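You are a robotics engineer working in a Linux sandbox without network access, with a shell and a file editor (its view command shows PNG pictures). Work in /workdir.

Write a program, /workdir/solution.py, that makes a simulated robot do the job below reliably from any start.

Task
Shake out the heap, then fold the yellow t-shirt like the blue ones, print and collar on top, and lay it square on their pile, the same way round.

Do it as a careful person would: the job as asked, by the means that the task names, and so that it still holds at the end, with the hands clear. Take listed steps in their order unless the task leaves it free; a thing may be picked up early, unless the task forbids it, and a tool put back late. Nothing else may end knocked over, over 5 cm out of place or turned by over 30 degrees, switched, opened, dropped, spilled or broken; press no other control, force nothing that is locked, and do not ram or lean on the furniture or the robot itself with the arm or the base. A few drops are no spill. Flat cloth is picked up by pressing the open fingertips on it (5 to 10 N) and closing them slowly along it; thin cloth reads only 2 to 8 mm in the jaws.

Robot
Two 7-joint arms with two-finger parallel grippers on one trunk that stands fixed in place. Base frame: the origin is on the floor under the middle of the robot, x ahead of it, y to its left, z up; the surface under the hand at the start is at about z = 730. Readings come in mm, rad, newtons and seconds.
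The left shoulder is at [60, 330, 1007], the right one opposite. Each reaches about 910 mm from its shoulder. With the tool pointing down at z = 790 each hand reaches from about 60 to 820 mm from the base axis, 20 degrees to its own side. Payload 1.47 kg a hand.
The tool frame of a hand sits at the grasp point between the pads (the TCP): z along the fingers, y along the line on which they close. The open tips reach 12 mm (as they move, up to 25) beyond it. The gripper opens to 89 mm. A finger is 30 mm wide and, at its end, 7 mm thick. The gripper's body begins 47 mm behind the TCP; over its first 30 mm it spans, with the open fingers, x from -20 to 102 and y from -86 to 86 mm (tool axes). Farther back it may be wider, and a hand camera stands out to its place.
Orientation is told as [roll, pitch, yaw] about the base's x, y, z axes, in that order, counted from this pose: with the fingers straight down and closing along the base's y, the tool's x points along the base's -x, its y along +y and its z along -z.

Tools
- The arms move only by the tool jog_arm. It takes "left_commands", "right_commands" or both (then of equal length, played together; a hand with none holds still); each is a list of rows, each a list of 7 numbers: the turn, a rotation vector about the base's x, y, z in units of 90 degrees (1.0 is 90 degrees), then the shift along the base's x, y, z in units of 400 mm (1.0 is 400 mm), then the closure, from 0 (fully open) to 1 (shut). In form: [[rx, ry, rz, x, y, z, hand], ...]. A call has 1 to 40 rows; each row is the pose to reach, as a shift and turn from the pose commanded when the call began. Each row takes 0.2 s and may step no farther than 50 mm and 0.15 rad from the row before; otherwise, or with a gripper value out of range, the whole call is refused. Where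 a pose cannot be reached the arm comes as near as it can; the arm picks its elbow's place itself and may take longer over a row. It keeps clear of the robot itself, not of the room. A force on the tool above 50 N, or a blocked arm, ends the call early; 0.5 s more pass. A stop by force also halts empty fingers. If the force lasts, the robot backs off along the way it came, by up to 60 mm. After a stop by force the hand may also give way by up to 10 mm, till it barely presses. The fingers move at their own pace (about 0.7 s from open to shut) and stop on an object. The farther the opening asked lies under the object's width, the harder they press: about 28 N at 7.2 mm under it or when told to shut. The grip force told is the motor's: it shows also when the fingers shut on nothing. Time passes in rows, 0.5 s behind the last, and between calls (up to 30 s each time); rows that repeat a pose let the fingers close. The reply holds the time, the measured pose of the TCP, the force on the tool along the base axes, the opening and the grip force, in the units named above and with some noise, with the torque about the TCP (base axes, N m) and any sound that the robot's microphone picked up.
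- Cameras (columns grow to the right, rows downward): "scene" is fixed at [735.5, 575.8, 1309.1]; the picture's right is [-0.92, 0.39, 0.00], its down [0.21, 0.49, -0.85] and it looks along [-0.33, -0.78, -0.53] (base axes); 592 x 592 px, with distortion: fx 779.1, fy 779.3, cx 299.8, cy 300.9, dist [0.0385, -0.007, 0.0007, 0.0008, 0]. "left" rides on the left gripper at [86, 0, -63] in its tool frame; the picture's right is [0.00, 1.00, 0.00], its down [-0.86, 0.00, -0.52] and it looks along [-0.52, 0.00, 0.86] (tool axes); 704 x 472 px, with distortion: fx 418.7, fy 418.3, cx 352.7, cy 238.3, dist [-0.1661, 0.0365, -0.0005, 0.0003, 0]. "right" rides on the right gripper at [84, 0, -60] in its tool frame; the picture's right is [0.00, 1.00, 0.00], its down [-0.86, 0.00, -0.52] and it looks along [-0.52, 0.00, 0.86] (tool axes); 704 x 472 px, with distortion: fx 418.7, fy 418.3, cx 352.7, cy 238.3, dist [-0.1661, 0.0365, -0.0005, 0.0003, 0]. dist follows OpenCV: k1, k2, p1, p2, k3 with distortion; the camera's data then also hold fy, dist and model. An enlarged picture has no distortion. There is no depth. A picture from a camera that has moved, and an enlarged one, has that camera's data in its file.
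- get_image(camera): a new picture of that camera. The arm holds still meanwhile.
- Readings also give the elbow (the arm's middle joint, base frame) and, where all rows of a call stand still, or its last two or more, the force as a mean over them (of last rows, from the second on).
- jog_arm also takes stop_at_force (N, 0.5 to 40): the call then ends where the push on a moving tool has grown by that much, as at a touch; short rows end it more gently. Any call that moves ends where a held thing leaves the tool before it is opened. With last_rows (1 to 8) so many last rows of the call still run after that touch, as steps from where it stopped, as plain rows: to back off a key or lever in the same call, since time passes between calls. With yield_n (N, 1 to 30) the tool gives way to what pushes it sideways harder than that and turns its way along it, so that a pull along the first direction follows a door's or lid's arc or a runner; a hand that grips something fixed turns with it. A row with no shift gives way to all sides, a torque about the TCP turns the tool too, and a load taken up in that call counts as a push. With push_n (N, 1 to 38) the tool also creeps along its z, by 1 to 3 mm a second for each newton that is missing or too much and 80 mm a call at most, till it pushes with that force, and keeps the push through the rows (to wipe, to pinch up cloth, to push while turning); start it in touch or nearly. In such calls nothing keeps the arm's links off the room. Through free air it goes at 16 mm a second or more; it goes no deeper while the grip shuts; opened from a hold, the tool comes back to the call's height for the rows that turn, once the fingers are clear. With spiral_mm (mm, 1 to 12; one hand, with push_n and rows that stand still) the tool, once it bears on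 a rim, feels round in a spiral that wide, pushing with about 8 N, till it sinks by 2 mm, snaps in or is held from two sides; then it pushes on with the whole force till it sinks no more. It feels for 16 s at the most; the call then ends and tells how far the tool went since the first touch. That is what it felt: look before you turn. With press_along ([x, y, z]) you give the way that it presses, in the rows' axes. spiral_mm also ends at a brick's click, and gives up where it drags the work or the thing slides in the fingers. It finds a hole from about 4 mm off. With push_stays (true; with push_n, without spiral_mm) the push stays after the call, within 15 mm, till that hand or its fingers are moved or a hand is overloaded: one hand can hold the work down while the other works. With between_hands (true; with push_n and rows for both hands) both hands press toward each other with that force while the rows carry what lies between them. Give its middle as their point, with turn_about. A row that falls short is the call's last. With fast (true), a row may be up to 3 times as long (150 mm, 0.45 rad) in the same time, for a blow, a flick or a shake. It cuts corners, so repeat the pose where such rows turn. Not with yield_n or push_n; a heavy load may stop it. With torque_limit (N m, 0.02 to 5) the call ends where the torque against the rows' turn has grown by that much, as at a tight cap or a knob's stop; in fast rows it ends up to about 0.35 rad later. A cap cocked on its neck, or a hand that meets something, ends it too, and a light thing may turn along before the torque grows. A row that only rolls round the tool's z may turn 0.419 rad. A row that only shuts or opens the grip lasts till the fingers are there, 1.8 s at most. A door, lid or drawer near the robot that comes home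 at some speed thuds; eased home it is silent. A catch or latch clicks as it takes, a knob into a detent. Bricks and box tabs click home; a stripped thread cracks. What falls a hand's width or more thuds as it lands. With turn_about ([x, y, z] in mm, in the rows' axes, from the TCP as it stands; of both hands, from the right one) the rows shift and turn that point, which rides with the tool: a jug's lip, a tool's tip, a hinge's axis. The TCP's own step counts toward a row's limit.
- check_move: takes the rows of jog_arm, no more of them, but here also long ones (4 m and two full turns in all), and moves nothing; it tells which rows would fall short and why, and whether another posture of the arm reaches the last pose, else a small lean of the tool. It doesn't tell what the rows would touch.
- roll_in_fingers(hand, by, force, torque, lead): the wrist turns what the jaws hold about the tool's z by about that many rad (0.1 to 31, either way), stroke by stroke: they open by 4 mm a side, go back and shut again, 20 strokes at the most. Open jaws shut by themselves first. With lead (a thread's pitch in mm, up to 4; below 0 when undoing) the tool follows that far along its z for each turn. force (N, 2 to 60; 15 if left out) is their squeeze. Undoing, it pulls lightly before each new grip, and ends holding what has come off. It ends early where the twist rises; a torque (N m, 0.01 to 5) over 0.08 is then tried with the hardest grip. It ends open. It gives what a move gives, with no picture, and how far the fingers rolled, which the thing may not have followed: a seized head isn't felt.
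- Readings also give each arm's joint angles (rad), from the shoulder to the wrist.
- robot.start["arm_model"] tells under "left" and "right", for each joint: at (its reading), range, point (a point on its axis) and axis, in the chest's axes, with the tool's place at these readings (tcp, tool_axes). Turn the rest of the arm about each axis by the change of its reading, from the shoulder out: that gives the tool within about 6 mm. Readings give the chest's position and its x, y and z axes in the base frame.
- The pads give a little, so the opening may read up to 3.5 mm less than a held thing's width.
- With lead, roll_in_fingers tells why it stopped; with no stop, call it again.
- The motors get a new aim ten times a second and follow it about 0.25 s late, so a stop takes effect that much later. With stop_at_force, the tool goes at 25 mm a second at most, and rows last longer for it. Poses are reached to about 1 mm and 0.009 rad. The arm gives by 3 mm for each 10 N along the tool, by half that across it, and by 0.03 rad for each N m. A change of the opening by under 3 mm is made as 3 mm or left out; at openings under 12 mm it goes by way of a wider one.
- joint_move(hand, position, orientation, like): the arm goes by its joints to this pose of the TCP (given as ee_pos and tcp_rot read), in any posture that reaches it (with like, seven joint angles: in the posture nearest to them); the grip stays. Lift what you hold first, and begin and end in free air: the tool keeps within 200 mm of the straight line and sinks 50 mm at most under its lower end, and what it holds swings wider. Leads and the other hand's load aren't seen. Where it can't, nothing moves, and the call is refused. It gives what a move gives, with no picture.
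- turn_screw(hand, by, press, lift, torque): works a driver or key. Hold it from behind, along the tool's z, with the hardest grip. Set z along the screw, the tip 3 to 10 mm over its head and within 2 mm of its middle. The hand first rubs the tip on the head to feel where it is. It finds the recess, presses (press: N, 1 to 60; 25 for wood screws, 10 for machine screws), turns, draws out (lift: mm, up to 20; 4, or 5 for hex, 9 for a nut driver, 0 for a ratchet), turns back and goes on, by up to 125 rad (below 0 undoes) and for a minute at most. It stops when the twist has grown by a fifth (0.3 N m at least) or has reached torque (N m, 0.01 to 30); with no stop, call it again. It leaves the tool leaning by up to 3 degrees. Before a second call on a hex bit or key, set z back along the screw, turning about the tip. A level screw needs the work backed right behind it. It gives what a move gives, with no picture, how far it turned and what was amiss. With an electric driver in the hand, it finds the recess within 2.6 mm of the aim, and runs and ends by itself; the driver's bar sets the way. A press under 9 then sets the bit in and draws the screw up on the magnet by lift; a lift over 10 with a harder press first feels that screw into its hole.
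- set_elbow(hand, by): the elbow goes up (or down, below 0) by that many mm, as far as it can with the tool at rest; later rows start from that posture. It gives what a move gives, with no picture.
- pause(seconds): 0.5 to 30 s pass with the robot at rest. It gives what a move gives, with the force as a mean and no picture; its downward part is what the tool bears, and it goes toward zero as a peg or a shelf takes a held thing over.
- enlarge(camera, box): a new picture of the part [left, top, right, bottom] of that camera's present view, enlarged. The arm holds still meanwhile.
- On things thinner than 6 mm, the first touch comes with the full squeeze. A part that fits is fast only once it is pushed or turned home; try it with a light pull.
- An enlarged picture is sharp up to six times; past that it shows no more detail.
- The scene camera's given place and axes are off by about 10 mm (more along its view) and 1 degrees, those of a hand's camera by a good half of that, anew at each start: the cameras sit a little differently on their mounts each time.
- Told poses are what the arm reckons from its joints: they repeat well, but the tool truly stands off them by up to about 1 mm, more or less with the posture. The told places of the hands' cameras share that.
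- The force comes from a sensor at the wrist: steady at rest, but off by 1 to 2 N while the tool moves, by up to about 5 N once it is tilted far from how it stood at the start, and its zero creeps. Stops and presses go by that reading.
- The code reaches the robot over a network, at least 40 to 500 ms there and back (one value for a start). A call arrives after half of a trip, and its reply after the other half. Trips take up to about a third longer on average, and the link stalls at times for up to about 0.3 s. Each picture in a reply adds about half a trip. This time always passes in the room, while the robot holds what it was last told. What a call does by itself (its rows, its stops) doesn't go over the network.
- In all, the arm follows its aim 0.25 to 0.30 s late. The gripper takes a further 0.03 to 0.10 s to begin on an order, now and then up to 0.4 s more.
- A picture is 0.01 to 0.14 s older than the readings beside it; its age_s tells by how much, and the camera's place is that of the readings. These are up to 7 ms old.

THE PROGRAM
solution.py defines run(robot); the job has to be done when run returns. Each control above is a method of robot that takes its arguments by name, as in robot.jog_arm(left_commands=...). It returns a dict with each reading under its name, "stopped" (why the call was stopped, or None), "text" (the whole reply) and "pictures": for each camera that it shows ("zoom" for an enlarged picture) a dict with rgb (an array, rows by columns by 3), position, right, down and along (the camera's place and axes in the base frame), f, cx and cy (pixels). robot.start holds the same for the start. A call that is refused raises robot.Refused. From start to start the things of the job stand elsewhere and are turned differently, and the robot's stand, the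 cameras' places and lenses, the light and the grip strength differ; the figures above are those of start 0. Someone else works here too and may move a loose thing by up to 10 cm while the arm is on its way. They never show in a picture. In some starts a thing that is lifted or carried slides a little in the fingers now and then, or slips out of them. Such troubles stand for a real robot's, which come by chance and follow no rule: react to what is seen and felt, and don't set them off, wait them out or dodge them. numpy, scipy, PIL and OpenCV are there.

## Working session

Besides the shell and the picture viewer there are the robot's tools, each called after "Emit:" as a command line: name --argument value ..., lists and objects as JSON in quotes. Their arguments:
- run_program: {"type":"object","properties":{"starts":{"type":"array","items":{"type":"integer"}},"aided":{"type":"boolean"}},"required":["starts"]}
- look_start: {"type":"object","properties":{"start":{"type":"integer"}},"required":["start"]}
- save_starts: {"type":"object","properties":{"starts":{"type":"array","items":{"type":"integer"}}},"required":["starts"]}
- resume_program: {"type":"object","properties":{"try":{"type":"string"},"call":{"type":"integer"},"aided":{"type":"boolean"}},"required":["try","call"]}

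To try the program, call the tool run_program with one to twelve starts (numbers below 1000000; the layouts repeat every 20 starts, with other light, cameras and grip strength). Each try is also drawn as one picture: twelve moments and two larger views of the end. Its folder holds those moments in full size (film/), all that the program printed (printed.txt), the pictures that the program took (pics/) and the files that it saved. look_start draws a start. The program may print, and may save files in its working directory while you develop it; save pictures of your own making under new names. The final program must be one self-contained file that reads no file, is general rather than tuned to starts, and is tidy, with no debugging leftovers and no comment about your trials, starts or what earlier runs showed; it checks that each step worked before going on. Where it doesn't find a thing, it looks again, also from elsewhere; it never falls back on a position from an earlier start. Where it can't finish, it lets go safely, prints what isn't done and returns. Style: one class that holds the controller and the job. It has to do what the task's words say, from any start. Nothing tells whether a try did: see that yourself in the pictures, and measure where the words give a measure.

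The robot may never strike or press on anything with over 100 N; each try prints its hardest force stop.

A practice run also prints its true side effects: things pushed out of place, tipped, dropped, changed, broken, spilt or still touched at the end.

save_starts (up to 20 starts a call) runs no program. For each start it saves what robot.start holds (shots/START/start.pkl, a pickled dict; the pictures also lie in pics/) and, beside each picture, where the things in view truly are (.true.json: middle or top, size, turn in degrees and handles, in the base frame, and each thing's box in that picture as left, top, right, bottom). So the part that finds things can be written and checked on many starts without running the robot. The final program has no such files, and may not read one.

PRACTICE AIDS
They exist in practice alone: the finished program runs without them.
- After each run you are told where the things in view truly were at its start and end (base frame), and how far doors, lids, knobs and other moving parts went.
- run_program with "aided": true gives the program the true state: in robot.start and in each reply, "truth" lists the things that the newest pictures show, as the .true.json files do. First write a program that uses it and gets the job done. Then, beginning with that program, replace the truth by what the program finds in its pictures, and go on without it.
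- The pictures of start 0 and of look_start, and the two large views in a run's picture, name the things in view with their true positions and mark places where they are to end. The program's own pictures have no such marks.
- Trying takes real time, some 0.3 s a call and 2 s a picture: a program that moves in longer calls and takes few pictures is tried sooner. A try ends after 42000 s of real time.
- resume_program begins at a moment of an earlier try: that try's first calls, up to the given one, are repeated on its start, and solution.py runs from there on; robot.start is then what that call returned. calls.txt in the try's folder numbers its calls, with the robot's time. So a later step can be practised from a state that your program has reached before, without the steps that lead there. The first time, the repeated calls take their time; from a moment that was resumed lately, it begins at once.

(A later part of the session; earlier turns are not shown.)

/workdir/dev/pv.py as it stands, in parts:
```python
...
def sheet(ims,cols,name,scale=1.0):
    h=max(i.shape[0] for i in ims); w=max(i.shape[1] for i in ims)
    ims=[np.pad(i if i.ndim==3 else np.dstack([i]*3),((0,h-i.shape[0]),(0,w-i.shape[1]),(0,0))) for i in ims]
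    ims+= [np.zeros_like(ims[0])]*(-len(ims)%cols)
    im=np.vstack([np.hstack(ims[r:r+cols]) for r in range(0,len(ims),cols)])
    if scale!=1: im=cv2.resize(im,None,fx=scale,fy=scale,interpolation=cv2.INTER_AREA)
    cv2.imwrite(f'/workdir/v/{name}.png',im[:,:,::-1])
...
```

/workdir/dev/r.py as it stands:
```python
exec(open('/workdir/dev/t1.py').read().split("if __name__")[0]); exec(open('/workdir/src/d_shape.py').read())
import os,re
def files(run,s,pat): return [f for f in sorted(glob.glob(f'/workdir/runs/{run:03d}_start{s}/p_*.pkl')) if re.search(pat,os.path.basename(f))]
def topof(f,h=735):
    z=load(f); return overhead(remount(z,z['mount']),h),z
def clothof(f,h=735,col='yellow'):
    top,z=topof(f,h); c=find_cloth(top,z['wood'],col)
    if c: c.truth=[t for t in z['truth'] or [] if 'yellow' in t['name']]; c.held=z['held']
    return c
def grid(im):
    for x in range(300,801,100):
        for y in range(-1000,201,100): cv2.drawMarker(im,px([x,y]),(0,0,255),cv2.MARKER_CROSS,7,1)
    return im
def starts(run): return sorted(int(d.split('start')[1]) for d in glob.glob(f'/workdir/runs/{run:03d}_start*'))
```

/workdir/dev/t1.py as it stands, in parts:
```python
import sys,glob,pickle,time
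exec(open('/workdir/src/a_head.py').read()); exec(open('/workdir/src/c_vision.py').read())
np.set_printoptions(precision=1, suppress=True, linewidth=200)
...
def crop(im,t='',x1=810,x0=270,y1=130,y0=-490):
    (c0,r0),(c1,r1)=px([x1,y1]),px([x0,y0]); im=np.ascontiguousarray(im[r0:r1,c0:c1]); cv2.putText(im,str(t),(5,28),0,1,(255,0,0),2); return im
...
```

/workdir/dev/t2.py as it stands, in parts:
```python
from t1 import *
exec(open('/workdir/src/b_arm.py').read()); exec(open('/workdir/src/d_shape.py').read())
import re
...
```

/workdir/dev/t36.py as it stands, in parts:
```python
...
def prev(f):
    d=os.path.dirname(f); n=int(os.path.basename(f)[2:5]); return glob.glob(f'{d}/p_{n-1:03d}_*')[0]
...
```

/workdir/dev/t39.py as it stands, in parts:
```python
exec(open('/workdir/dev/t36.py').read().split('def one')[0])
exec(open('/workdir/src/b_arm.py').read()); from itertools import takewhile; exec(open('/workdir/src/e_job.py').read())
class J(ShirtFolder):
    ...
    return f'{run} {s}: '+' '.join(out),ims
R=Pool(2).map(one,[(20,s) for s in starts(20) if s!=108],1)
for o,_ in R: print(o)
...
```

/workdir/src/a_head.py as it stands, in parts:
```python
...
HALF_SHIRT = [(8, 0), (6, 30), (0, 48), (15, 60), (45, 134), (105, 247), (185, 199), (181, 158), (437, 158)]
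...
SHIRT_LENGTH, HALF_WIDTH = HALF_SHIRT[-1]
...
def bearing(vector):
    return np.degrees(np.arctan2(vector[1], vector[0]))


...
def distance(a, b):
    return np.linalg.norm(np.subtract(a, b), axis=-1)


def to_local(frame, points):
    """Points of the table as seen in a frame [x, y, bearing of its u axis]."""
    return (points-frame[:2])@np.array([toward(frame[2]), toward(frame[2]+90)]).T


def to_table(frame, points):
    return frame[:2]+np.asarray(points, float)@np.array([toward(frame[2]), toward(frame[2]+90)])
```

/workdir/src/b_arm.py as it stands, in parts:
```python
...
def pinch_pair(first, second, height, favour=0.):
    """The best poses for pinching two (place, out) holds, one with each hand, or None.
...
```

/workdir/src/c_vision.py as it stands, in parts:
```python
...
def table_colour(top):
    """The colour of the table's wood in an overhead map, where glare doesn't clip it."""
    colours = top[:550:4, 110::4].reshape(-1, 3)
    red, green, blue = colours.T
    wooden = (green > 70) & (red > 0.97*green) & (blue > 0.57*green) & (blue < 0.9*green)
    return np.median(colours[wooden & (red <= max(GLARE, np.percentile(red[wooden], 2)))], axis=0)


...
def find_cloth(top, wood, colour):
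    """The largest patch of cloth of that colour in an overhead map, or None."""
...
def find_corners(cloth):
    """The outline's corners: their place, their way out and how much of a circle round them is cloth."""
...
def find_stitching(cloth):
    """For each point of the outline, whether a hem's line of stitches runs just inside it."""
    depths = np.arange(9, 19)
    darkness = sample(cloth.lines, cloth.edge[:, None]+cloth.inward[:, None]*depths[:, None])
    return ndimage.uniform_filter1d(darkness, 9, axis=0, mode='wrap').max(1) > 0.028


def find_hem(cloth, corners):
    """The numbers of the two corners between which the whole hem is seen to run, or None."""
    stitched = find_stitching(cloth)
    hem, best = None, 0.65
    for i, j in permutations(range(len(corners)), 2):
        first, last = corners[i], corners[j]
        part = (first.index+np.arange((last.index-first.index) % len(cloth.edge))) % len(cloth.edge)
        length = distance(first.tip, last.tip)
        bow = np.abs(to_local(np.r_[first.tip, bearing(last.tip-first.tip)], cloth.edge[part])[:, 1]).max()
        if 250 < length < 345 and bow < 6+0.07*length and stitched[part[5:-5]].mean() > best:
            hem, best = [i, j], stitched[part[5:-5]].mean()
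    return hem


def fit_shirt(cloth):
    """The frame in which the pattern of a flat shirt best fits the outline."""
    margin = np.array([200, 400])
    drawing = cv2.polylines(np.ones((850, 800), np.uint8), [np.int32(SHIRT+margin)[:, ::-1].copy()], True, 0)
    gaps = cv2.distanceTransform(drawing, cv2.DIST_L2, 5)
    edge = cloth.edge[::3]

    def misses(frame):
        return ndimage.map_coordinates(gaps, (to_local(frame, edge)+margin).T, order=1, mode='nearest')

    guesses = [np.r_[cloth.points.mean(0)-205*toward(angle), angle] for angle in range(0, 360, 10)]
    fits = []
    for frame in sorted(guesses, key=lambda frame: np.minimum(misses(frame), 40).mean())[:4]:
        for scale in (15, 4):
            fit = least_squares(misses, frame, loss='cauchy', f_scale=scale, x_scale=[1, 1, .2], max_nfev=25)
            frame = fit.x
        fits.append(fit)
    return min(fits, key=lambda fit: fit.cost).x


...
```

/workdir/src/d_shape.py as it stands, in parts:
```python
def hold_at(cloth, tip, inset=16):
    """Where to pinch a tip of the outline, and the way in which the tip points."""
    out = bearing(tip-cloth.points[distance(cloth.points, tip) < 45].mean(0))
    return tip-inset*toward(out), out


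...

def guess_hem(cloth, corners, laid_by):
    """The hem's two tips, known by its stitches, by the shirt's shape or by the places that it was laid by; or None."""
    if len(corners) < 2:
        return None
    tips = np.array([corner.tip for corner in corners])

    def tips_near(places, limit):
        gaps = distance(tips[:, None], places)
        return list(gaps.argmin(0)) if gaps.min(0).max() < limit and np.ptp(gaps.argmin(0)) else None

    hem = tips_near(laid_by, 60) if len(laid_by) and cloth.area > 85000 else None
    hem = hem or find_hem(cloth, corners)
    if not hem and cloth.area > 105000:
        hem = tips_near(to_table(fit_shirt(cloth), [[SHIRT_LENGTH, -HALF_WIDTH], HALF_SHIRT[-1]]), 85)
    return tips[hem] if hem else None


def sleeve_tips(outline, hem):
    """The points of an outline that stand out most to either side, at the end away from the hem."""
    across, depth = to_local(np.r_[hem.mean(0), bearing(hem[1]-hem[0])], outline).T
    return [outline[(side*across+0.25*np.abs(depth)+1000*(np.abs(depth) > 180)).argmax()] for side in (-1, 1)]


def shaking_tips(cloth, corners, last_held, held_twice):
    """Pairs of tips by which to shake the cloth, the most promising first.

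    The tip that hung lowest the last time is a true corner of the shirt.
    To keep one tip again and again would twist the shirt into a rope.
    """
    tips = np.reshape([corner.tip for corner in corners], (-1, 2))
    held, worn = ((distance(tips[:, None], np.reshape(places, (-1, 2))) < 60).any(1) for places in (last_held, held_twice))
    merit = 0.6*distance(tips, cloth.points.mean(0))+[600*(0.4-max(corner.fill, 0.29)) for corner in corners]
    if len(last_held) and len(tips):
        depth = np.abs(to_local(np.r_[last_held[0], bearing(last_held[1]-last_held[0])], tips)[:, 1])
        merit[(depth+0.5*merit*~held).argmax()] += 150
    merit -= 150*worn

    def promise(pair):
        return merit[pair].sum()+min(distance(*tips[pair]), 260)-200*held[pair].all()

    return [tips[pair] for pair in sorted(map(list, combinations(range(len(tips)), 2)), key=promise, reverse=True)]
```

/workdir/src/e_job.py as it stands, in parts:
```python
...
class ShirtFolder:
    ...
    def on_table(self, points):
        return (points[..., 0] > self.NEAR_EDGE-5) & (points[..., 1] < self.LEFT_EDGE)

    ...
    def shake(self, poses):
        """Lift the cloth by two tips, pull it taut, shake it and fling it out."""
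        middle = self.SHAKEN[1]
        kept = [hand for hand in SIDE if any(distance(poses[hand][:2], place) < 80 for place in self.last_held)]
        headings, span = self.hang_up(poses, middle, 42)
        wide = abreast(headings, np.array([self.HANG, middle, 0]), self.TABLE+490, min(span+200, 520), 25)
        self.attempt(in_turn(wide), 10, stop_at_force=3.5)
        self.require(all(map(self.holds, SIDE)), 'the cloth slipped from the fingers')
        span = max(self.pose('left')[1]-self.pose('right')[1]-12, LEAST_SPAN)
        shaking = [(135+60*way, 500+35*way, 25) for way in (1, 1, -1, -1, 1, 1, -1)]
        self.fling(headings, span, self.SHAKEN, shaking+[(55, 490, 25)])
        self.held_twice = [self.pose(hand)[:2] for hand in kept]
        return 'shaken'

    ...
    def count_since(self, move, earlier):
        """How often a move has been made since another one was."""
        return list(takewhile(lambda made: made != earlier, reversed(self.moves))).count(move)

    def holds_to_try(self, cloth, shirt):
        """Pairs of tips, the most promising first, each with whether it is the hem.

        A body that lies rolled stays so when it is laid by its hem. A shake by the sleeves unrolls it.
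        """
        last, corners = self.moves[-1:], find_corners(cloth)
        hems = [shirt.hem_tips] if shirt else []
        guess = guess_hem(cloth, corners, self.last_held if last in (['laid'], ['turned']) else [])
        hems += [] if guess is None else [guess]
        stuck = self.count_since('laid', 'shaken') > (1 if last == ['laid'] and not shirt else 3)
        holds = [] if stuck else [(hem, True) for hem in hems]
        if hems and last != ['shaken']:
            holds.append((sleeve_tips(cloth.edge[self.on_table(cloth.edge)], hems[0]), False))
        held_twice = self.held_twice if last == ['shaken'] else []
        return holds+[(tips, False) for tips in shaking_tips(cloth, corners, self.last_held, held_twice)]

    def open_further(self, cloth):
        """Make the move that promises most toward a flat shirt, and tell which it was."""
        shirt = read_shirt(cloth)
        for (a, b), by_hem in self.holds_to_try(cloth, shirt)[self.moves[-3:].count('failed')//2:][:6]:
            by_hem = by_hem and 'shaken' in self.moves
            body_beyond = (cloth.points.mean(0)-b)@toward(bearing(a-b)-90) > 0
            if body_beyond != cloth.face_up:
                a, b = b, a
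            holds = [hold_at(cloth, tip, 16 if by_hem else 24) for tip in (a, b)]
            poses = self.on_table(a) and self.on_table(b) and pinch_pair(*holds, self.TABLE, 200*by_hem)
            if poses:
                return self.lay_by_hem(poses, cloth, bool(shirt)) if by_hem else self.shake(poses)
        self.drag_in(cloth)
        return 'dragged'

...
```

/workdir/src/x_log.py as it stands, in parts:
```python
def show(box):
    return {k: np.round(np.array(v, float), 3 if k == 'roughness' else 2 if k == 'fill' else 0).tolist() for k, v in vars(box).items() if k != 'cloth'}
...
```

View /workdir/v/a.png

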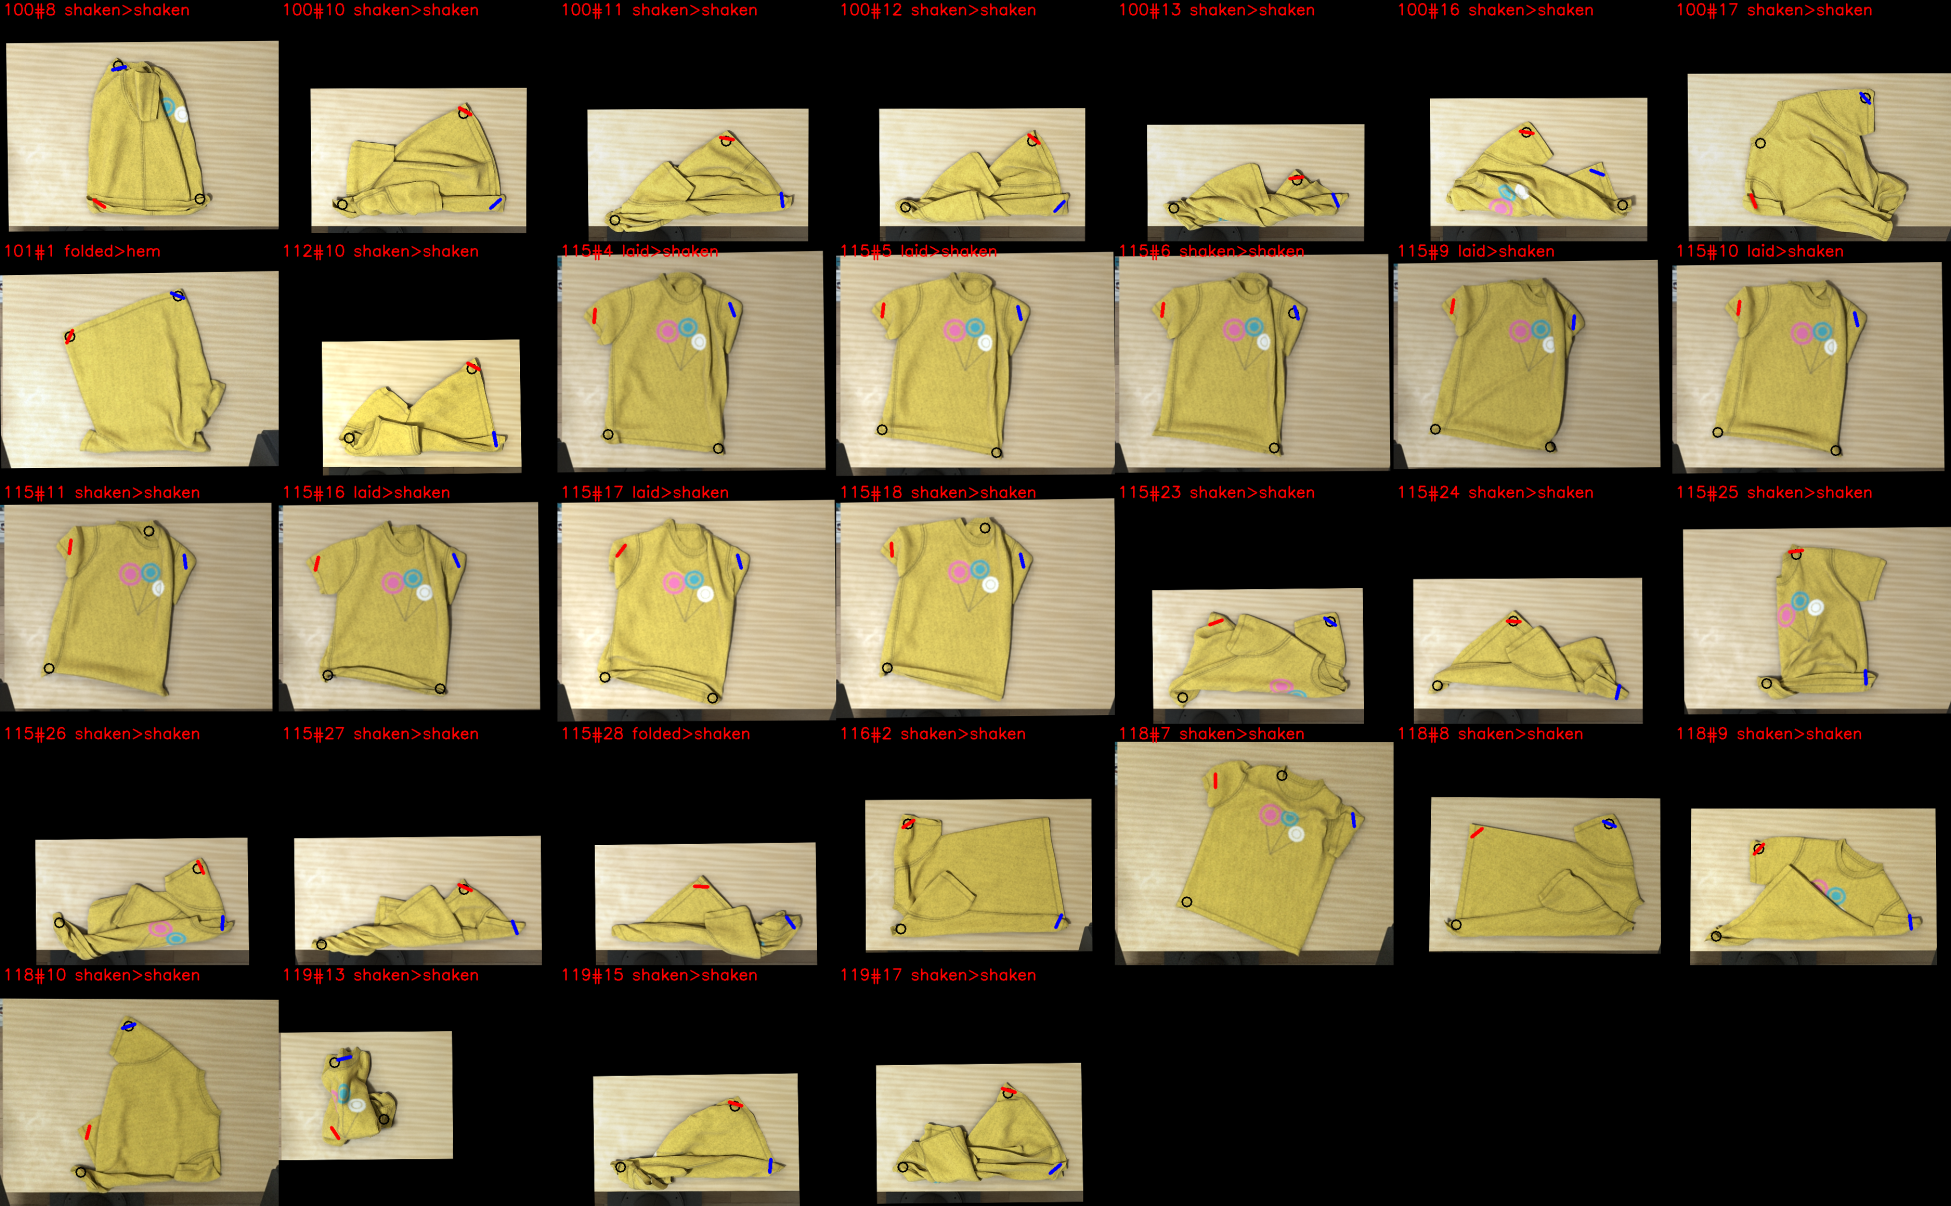

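```bash
cd /workdir/dev; cat > t40.py <<'E'
exec(open('/workdir/dev/t36.py').read().split('def one')[0])
def cands(c):
    cs=find_corners(c); st=find_stitching(c); out=[]
    for i,j in permutations(range(len(cs)),2):
        a,b=cs[i],cs[j]; part=(a.index+np.arange((b.index-a.index)%len(c.edge)))%len(c.edge); L=distance(a.tip,b.tip)
        if len(part)<20: continue
        bow=np.abs(to_local(np.r_[a.tip,bearing(b.tip-a.tip)],c.edge[part])[:,1]).max()
        if 160<L<360 and bow<45 and len(part)*2<1.35*L: out.append((st[part[5:-5]].mean(),L,bow,a.tip,b.tip))
    return sorted(out,key=lambda e:-e[0]),st,cs
def one(a):
    run,s=a; ims=[]
    for k,f in enumerate(files(run,s,'zoom_lay_flat')):
        top,z=topof(f); c=find_cloth(top,table_colour(topof(prev(f))[0]),'yellow')
        if not c or c.area>105000 or c.area<45000: continue
        C,st,cs=cands(c)
        if find_hem(c,cs) or not C or C[0][0]<0.35: continue
        im=top.copy()
        for p in c.edge[st]: cv2.circle(im,px(p),2,(255,0,0),-1)
        q,L,bow,a,b=C[0]; cv2.line(im,px(a),px(b),(0,0,255),2)
        ims.append((q,crop(im,f'{s}#{k} {q:.2f} {L:.0f} {bow:.0f}',830,250,150,-520)))
    return ims
R=Pool(2).map(one,[(r,s) for r in (14,15,16,19,20) for s in starts(r) if s!=108],1)
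ims=[i for q,i in sorted(sum(R,[]),key=lambda e:-e[0])]; print(len(ims)); sheet(ims[:42],7,'a',0.52)
E
time python3 t40.py
```

```text
55
real	0m35.391s
user	1m5.301s
sys	0m2.807s
```

View /workdir/v/a.png

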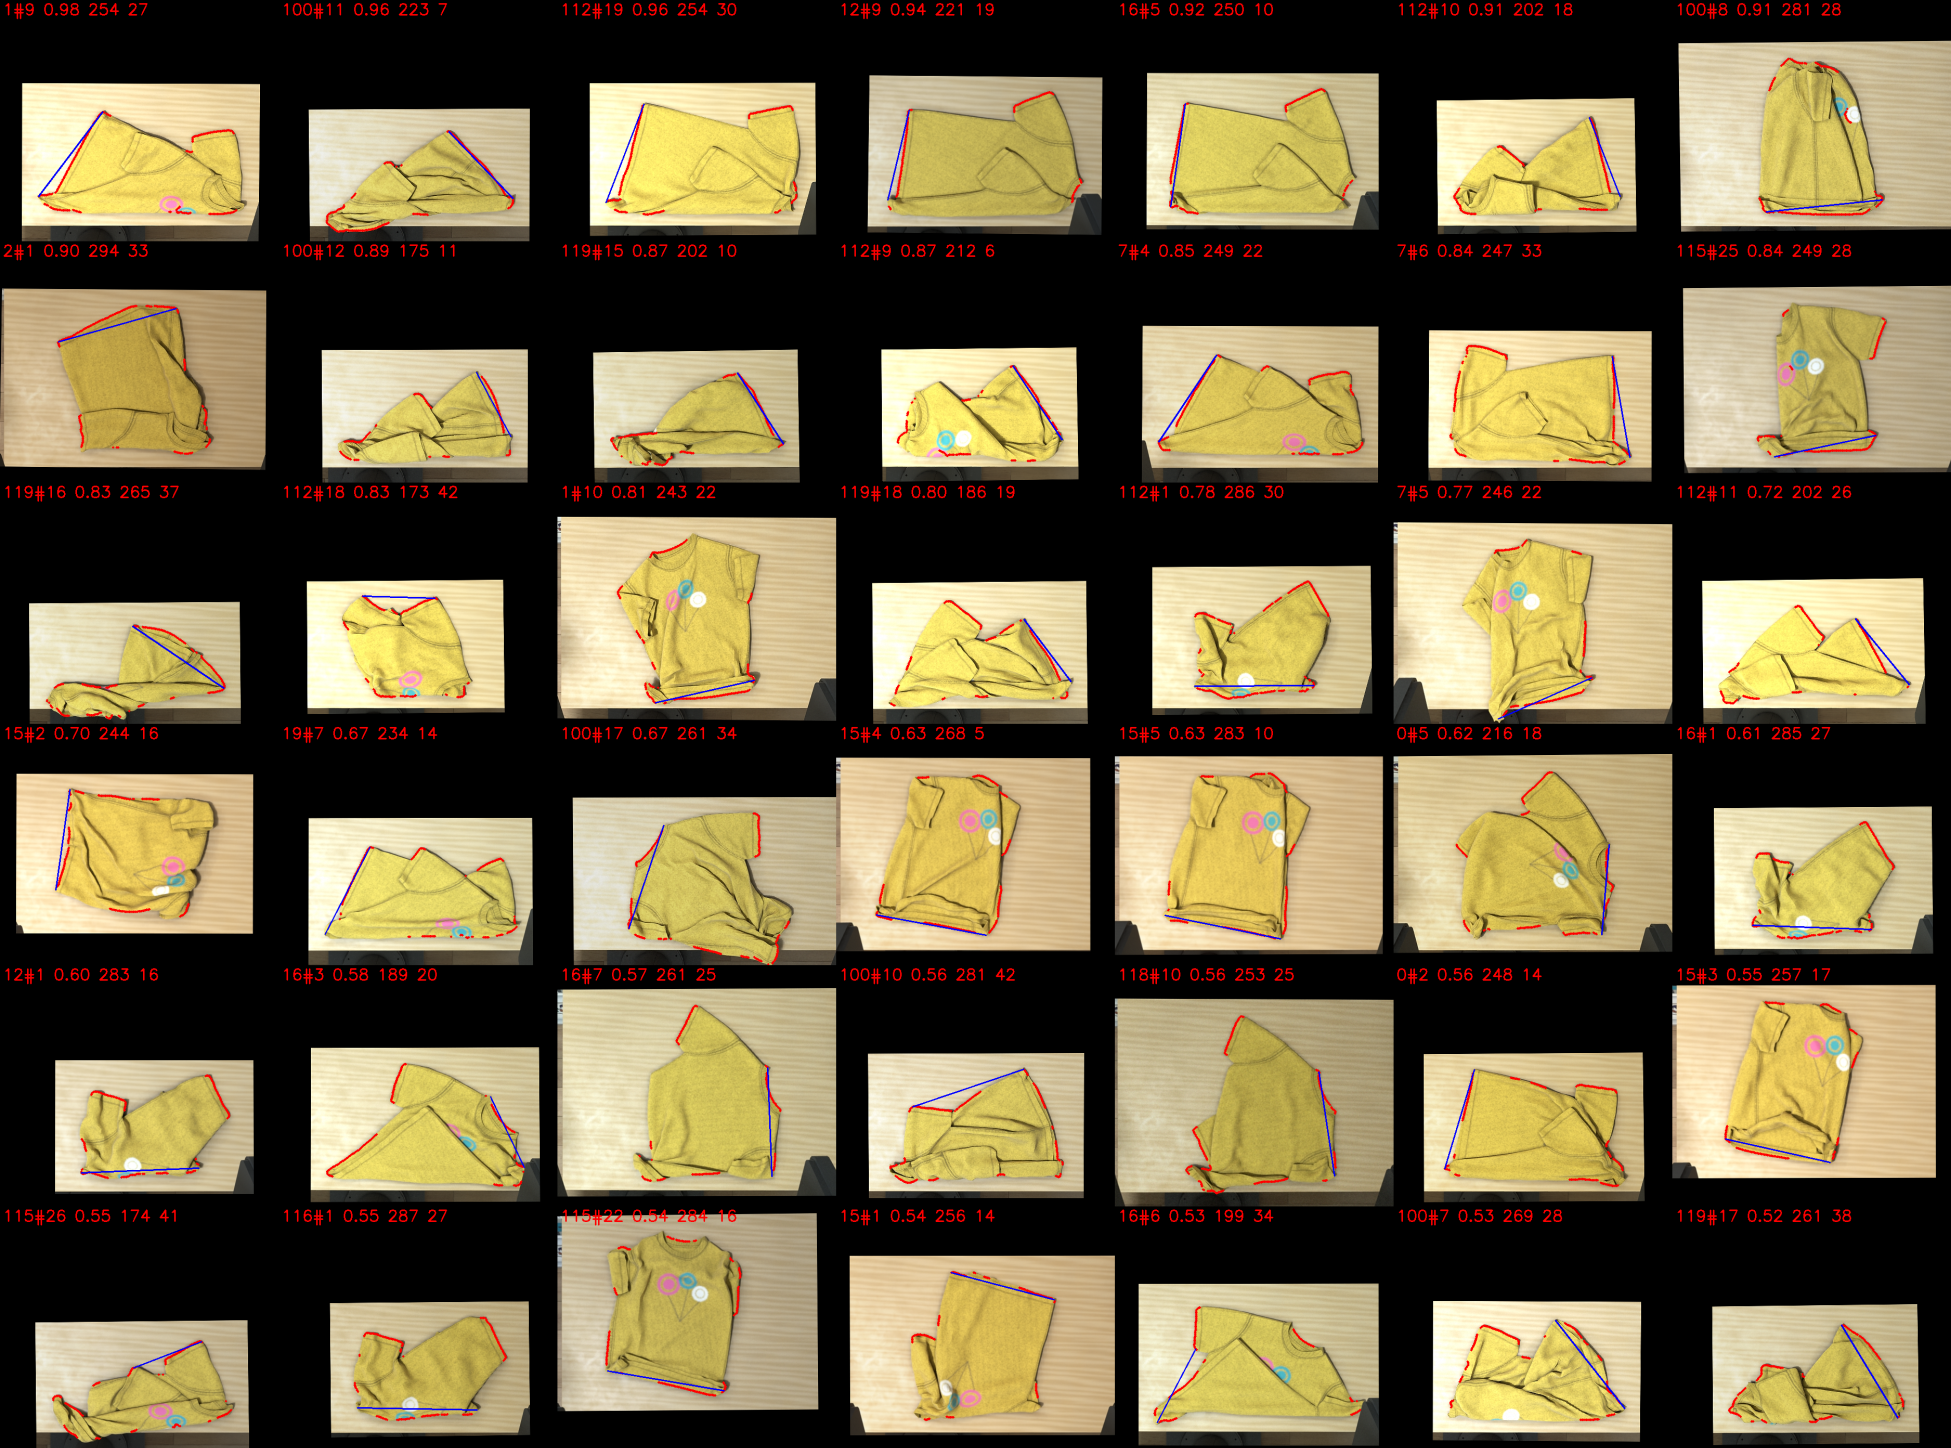

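```bash
cd /workdir/dev; cat > t41.py <<'E'
exec(open('/workdir/dev/t40.py').read().split('def one')[0]); exec(open('/workdir/src/b_arm.py').read())
for s,k in ((116,2),(118,8),(112,2),(102,1),(102,2)):
    f=files(20,s,'zoom_lay_flat')[k]; top,z=topof(f); c=find_cloth(top,table_colour(topof(prev(f))[0]),'yellow')
    C,st,cs=cands(c); h=find_hem(c,cs); print(s,k,c.area,h,[(round(q,2),round(L),round(b),a.round(),bb.round()) for q,L,b,a,bb in C[:2]])
    if h: 
        a,b=cs[h[0]].tip,cs[h[1]].tip; print(a,b,hold_at(c,a),hold_at(c,b),pinch_pair(hold_at(c,a),hold_at(c,b),730))
E
python3 t41.py
```

```text
Traceback (most recent call last):
  File "/workdir/dev/t41.py", line 1, in <module>
    exec(open('/workdir/dev/t40.py').read().split('def one')[0]); exec(open('/workdir/src/b_arm.py').read())
    ~~~~^^^^^^^^^^^^^^^^^^^^^^^^^^^^^^^^^^^^^^^^^^^^^^^^^^^^^^^^
  File "<string>", line 1
    exec(open('/workdir/dev/t36.py').read().split('
                                                  ^
SyntaxError: unterminated string literal (detected at line 1)
```

```bash
cd /workdir/dev; sed -i "1s/.*/exec(open('\/workdir\/dev\/t40.py').read().split('\\\\ndef one')[0]); exec(open('\/workdir\/src\/b_arm.py').read())/" t41.py; head -1 t41.py; python3 t41.py
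```

```text
exec(open('/workdir/dev/t40.py').read().split('\ndef one')[0]); exec(open('/workdir/src/b_arm.py').read())
116 2 103381.25 [3, 4] [(np.float64(0.96), 262, 3, array([ 346., -406.]), array([ 604., -358.])), (np.float64(0.15), 274, 29, array([611., -10.]), array([338.,  19.]))]
[ 346.4 -406. ] [ 603.7 -358.4] (array([ 353. , -391.4]), np.float64(-114.1076713587378)) (array([ 591.2, -348.4]), np.float64(-38.88603063921975)) None
118 8 106051.5625 None [(np.float64(0.95), 245, 19, array([588., -35.]), array([350.,  24.])), (np.float64(0.12), 279, 36, array([ 336., -423.]), array([ 612., -378.]))]
112 2 106140.625 [4, 5] [(np.float64(0.99), 282, 10, array([ 354., -403.]), array([ 618., -304.])), (np.float64(0.29), 298, 41, array([603.,   3.]), array([306.,  32.]))]
[ 354.1 -403.5] [ 617.5 -303.8] (array([ 356.3, -387.6]), np.float64(-97.88494958552803)) (array([ 603.4, -296.4]), np.float64(-27.762315132680097)) {'left': array([ 609.6, -299.6,  741.1,  -27.8,   42.5,  -22.4]), 'right': array([ 356.3, -387.6,  730. ,  -97.9,   -0. ,   -0. ])}
102 1 59234.375 None [(np.float64(0.42), 231, 43, array([ 334., -341.]), array([ 562., -379.])), (np.float64(0.31), 178, 29, array([ 328., -300.]), array([ 469., -407.]))]
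102 2 87215.625 [4, 5] [(np.float64(0.98), 274, 13, array([ 348., -401.]), array([ 603., -298.])), (np.float64(0.3), 229, 34, array([551., -28.]), array([327.,  21.]))]
[ 348.5 -401.2] [ 602.8 -298.2] (array([ 350.7, -385.3]), np.float64(-98.03153161350903)) (array([ 588.2, -291.8]), np.float64(-23.746815658317214)) {'left': array([ 594.6, -294.6,  740. ,  -23.7,   38.4,  -16.9]), 'right': array([ 350.7, -385.3,  730. ,  -98. ,   -0. ,   -0. ])}
```

```bash
cd /workdir/src; python3 - <<'E'
s=open('c_vision.py').read()
i=s.index('def find_hem'); j=s.index('def fit_shirt')
s=s[:i]+'''def find_hem(cloth, corners, shortest=250, bow=6):
    """The two corners' tips between which the hem is seen to run, or None. By default all of it has to show."""
    stitched = find_stitching(cloth)
    hem, best = None, 0.65
    for first, last in permutations(corners, 2):
        part = (first.index+np.arange((last.index-first.index) % len(cloth.edge))) % len(cloth.edge)
        length = distance(first.tip, last.tip)
        aside = np.abs(to_local(np.r_[first.tip, bearing(last.tip-first.tip)], cloth.edge[part])[:, 1]).max()
        if shortest < length < 345 and aside < bow+0.07*length and stitched[part[5:-5]].mean() > best:
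            hem, best = np.array([first.tip, last.tip]), stitched[part[5:-5]].mean()
    return hem


'''+s[j:]
open('c_vision.py','w').write(s)
s=open('d_shape.py').read()
i=s.index('def guess_hem'); j=s.index('def sleeve_tips')
s=s[:i]+'''def tips_near(corners, places, limit):
    """The tips of the two corners that lie near two places, or None."""
    if len(corners) < 2 or len(places) < 2:
        return None
    tips = np.array([corner.tip for corner in corners])
    gaps = distance(tips[:, None], places)
    return tips[gaps.argmin(0)] if gaps.min(0).max() < limit else None


def likely_hems(cloth, corners, laid_by):
    """The hem's tips, as told by the places that the shirt was laid by, by its stitches or by the shirt's shape."""
    hems = [tips_near(corners, laid_by, 60) if cloth.area > 85000 else None, find_hem(cloth, corners)]
    if cloth.area > 105000:
        hems.append(tips_near(corners, to_table(fit_shirt(cloth), [[SHIRT_LENGTH, -HALF_WIDTH], HALF_SHIRT[-1]]), 85))
    return [hem for hem in hems if hem is not None]


'''+s[j:]
open('d_shape.py','w').write(s)
s=open('e_job.py').read()
i=s.index('    def holds_to_try'); j=s.index('    def open_further')
s=s[:i]+'''    def holds_to_try(self, cloth, shirt):
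        """Pairs of tips, the most promising first, each with whether it is the whole hem.

        A body that lies rolled stays so when it is laid by its hem. A shake by the sleeves unrolls it.
        """
        last, corners = self.moves[-1] if self.moves else None, find_corners(cloth)
        hems = [shirt.hem_tips] if shirt else []
        hems += likely_hems(cloth, corners, self.last_held if last in ('laid', 'turned') else [])[:1]
        stuck = self.count_since('laid', 'shaken') > (1 if last == 'laid' and not shirt else 3)
        hem = hems[0] if hems else find_hem(cloth, corners, 170, 16)
        ends = []
        if hem is not None and last:
            sleeves = sleeve_tips(cloth.edge[self.on_table(cloth.edge)], hem)
            ends = [tips for tips in ([sleeves] if distance(*sleeves) > 250 else [])+([] if hems else [hem])
                    if not near_any(tips, self.last_held, 90).all()]
        others = shaking_tips(cloth, corners, self.last_held, self.held_twice if last == 'shaken' else [])
        return [(tips, True) for tips in hems if not stuck]+[(tips, False) for tips in ends+others]

'''+s[j:]
s=s.replace("if any(distance(poses[hand][:2], place) < 80 for place in self.last_held)]","if near_any(poses[hand][:2], self.last_held, 80)]")
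open('e_job.py','w').write(s)
s=open('d_shape.py').read()
s=s.replace("""    held, worn = ((distance(tips[:, None], np.reshape(places, (-1, 2))) < 60).any(1) for places in (last_held, held_twice))
""","""    held = near_any(tips, last_held, 60)
""").replace("merit -= 150*worn","merit -= 150*near_any(tips, held_twice, 60)")
s=s.replace("    return [outline[(side*across+0.25*np.abs(depth)+1000*(np.abs(depth) > 180)).argmax()] for side in (-1, 1)]",
"    return outline[[(side*across+0.25*np.abs(depth)+1000*(np.abs(depth) > 180)).argmax() for side in (-1, 1)]]")
open('d_shape.py','w').write(s)
s=open('a_head.py').read()
s=s.replace('''def to_local(''','''def near_any(points, places, limit):
    return (distance(points[..., None, :], np.reshape(places, (-1, 2))) < limit).any(-1)


def to_local(''',1)
open('a_head.py','w').write(s)
E
cd ../dev; sed -i 's/for s in starts(20) if s!=108\]/for s in starts(20) if s!=108]/' t39.py; python3 t39.py
```

```text
20 100: = = = = = = = = #8:shaken>shaken = #10:shaken>shaken #11:shaken>shaken #12:shaken>shaken #13:shaken>shaken = = #16:shaken>shaken #17:shaken>shaken = = =
20 101: = #1:folded>hem = = = = = = =
20 102: = = = = = = = =
20 107: = = = = = = = = =
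20 111: = = = = = = = = =
20 112: = = = = = = = = = #9:shaken>shaken #10:shaken>shaken #11:shaken>shaken = = = = = = = #19:shaken>shaken = = = = = = =
20 115: = = = = #4:laid>shaken #5:laid>shaken #6:shaken>shaken = = #9:laid>shaken #10:laid>shaken #11:shaken>shaken = = = = #16:laid>shaken #17:laid>shaken #18:shaken>shaken = = = = #23:shaken>shaken #24:shaken>shaken #25:shaken>shaken #26:shaken>shaken #27:shaken>shaken #28:folded>shaken
20 116: = = = = = =
20 117: = = = = = = = =
20 118: = = = = = = = #7:shaken>shaken #8:shaken>shaken #9:shaken>shaken #10:shaken>shaken = = = = = =
20 119: = = = = = = = = = = = = = #13:shaken>shaken #14:shaken>shaken #15:shaken>shaken = #17:shaken>shaken #18:shaken>shaken #19:shaken>shaken = = =
37
```

View /workdir/v/a.png

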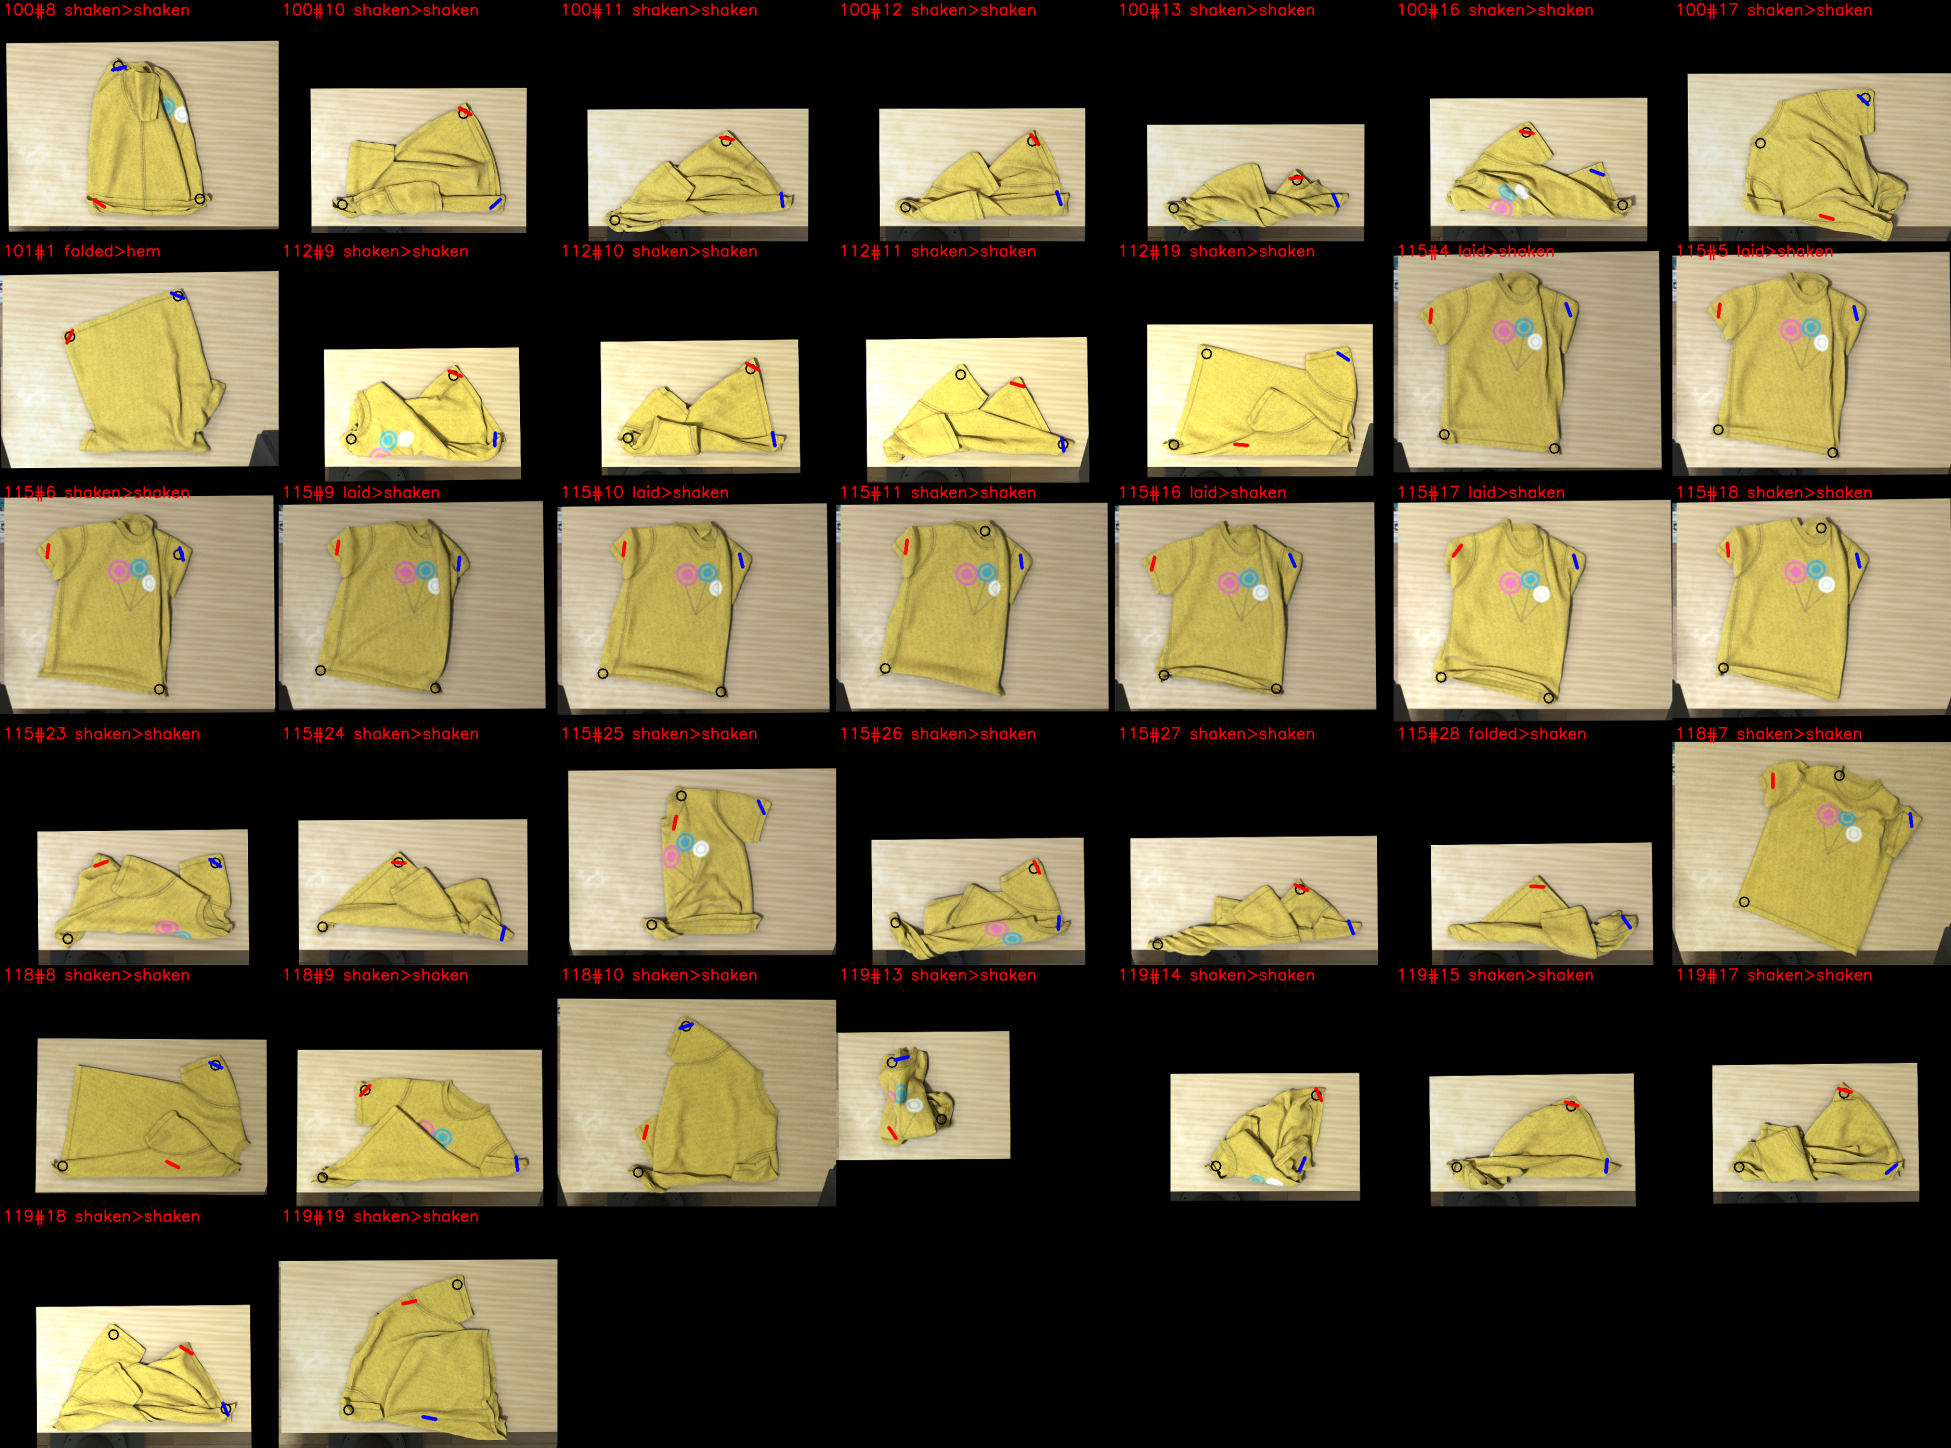

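```bash
cd /workdir/src; python3 - <<'E'
s=open('c_vision.py').read()
s=s.replace('''def find_hem(cloth, corners, shortest=250, bow=6):
    """The two corners' tips between which the hem is seen to run, or None. By default all of it has to show."""
    stitched = find_stitching(cloth)
    hem, best = None, 0.65
''','''def find_hem(cloth, corners, whole=True):
    """The tips of the two corners between which the whole hem, or else most of it, is seen to run; or None."""
    stitched, hem = find_stitching(cloth), None
    shortest, bow, best = (250, 6, 0.65) if whole else (170, 17, 0.75)
''')
open('c_vision.py','w').write(s)
s=open('d_shape.py').read()
s=s.replace("(side*across+0.25*np.abs(depth)+1000*(np.abs(depth) > 180))","(side*across+0.6*np.abs(depth))")
open('d_shape.py','w').write(s)
s=open('e_job.py').read()
s=s.replace("find_hem(cloth, corners, 170, 16)","find_hem(cloth, corners, whole=False)")
open('e_job.py','w').write(s)
E
cd ../dev; sed -e 's/\[(20,s) for s in starts(20) if s!=108\]/[(20,s) for s in (100,112,115,116,118,119)]/' t39.py > t39b.py; python3 t39b.py
```

```text
20 100: = = = = = = = = #8:shaken>shaken = #10:shaken>shaken #11:shaken>shaken #12:shaken>shaken #13:shaken>shaken = = #16:shaken>shaken #17:shaken>shaken = = =
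20 112: = #1:shaken>shaken = = = = = = = #9:shaken>shaken #10:shaken>shaken = = = = = = = = = = = = = = = =
20 115: = = = = #4:laid>shaken #5:laid>shaken #6:shaken>shaken = = #9:laid>shaken #10:laid>shaken #11:shaken>shaken = = = = #16:laid>shaken #17:laid>shaken #18:shaken>shaken = = = = #23:shaken>shaken #24:shaken>shaken #25:shaken>shaken #26:shaken>shaken #27:shaken>shaken #28:folded>shaken
20 116: = = = = = =
20 118: = = = = = = = #7:shaken>shaken #8:shaken>shaken #9:shaken>shaken #10:shaken>shaken = = = = = =
20 119: = = = = = = = = = = = = = #13:shaken>shaken #14:shaken>shaken #15:shaken>shaken = #17:shaken>shaken #18:shaken>shaken #19:shaken>shaken = = =
35
```

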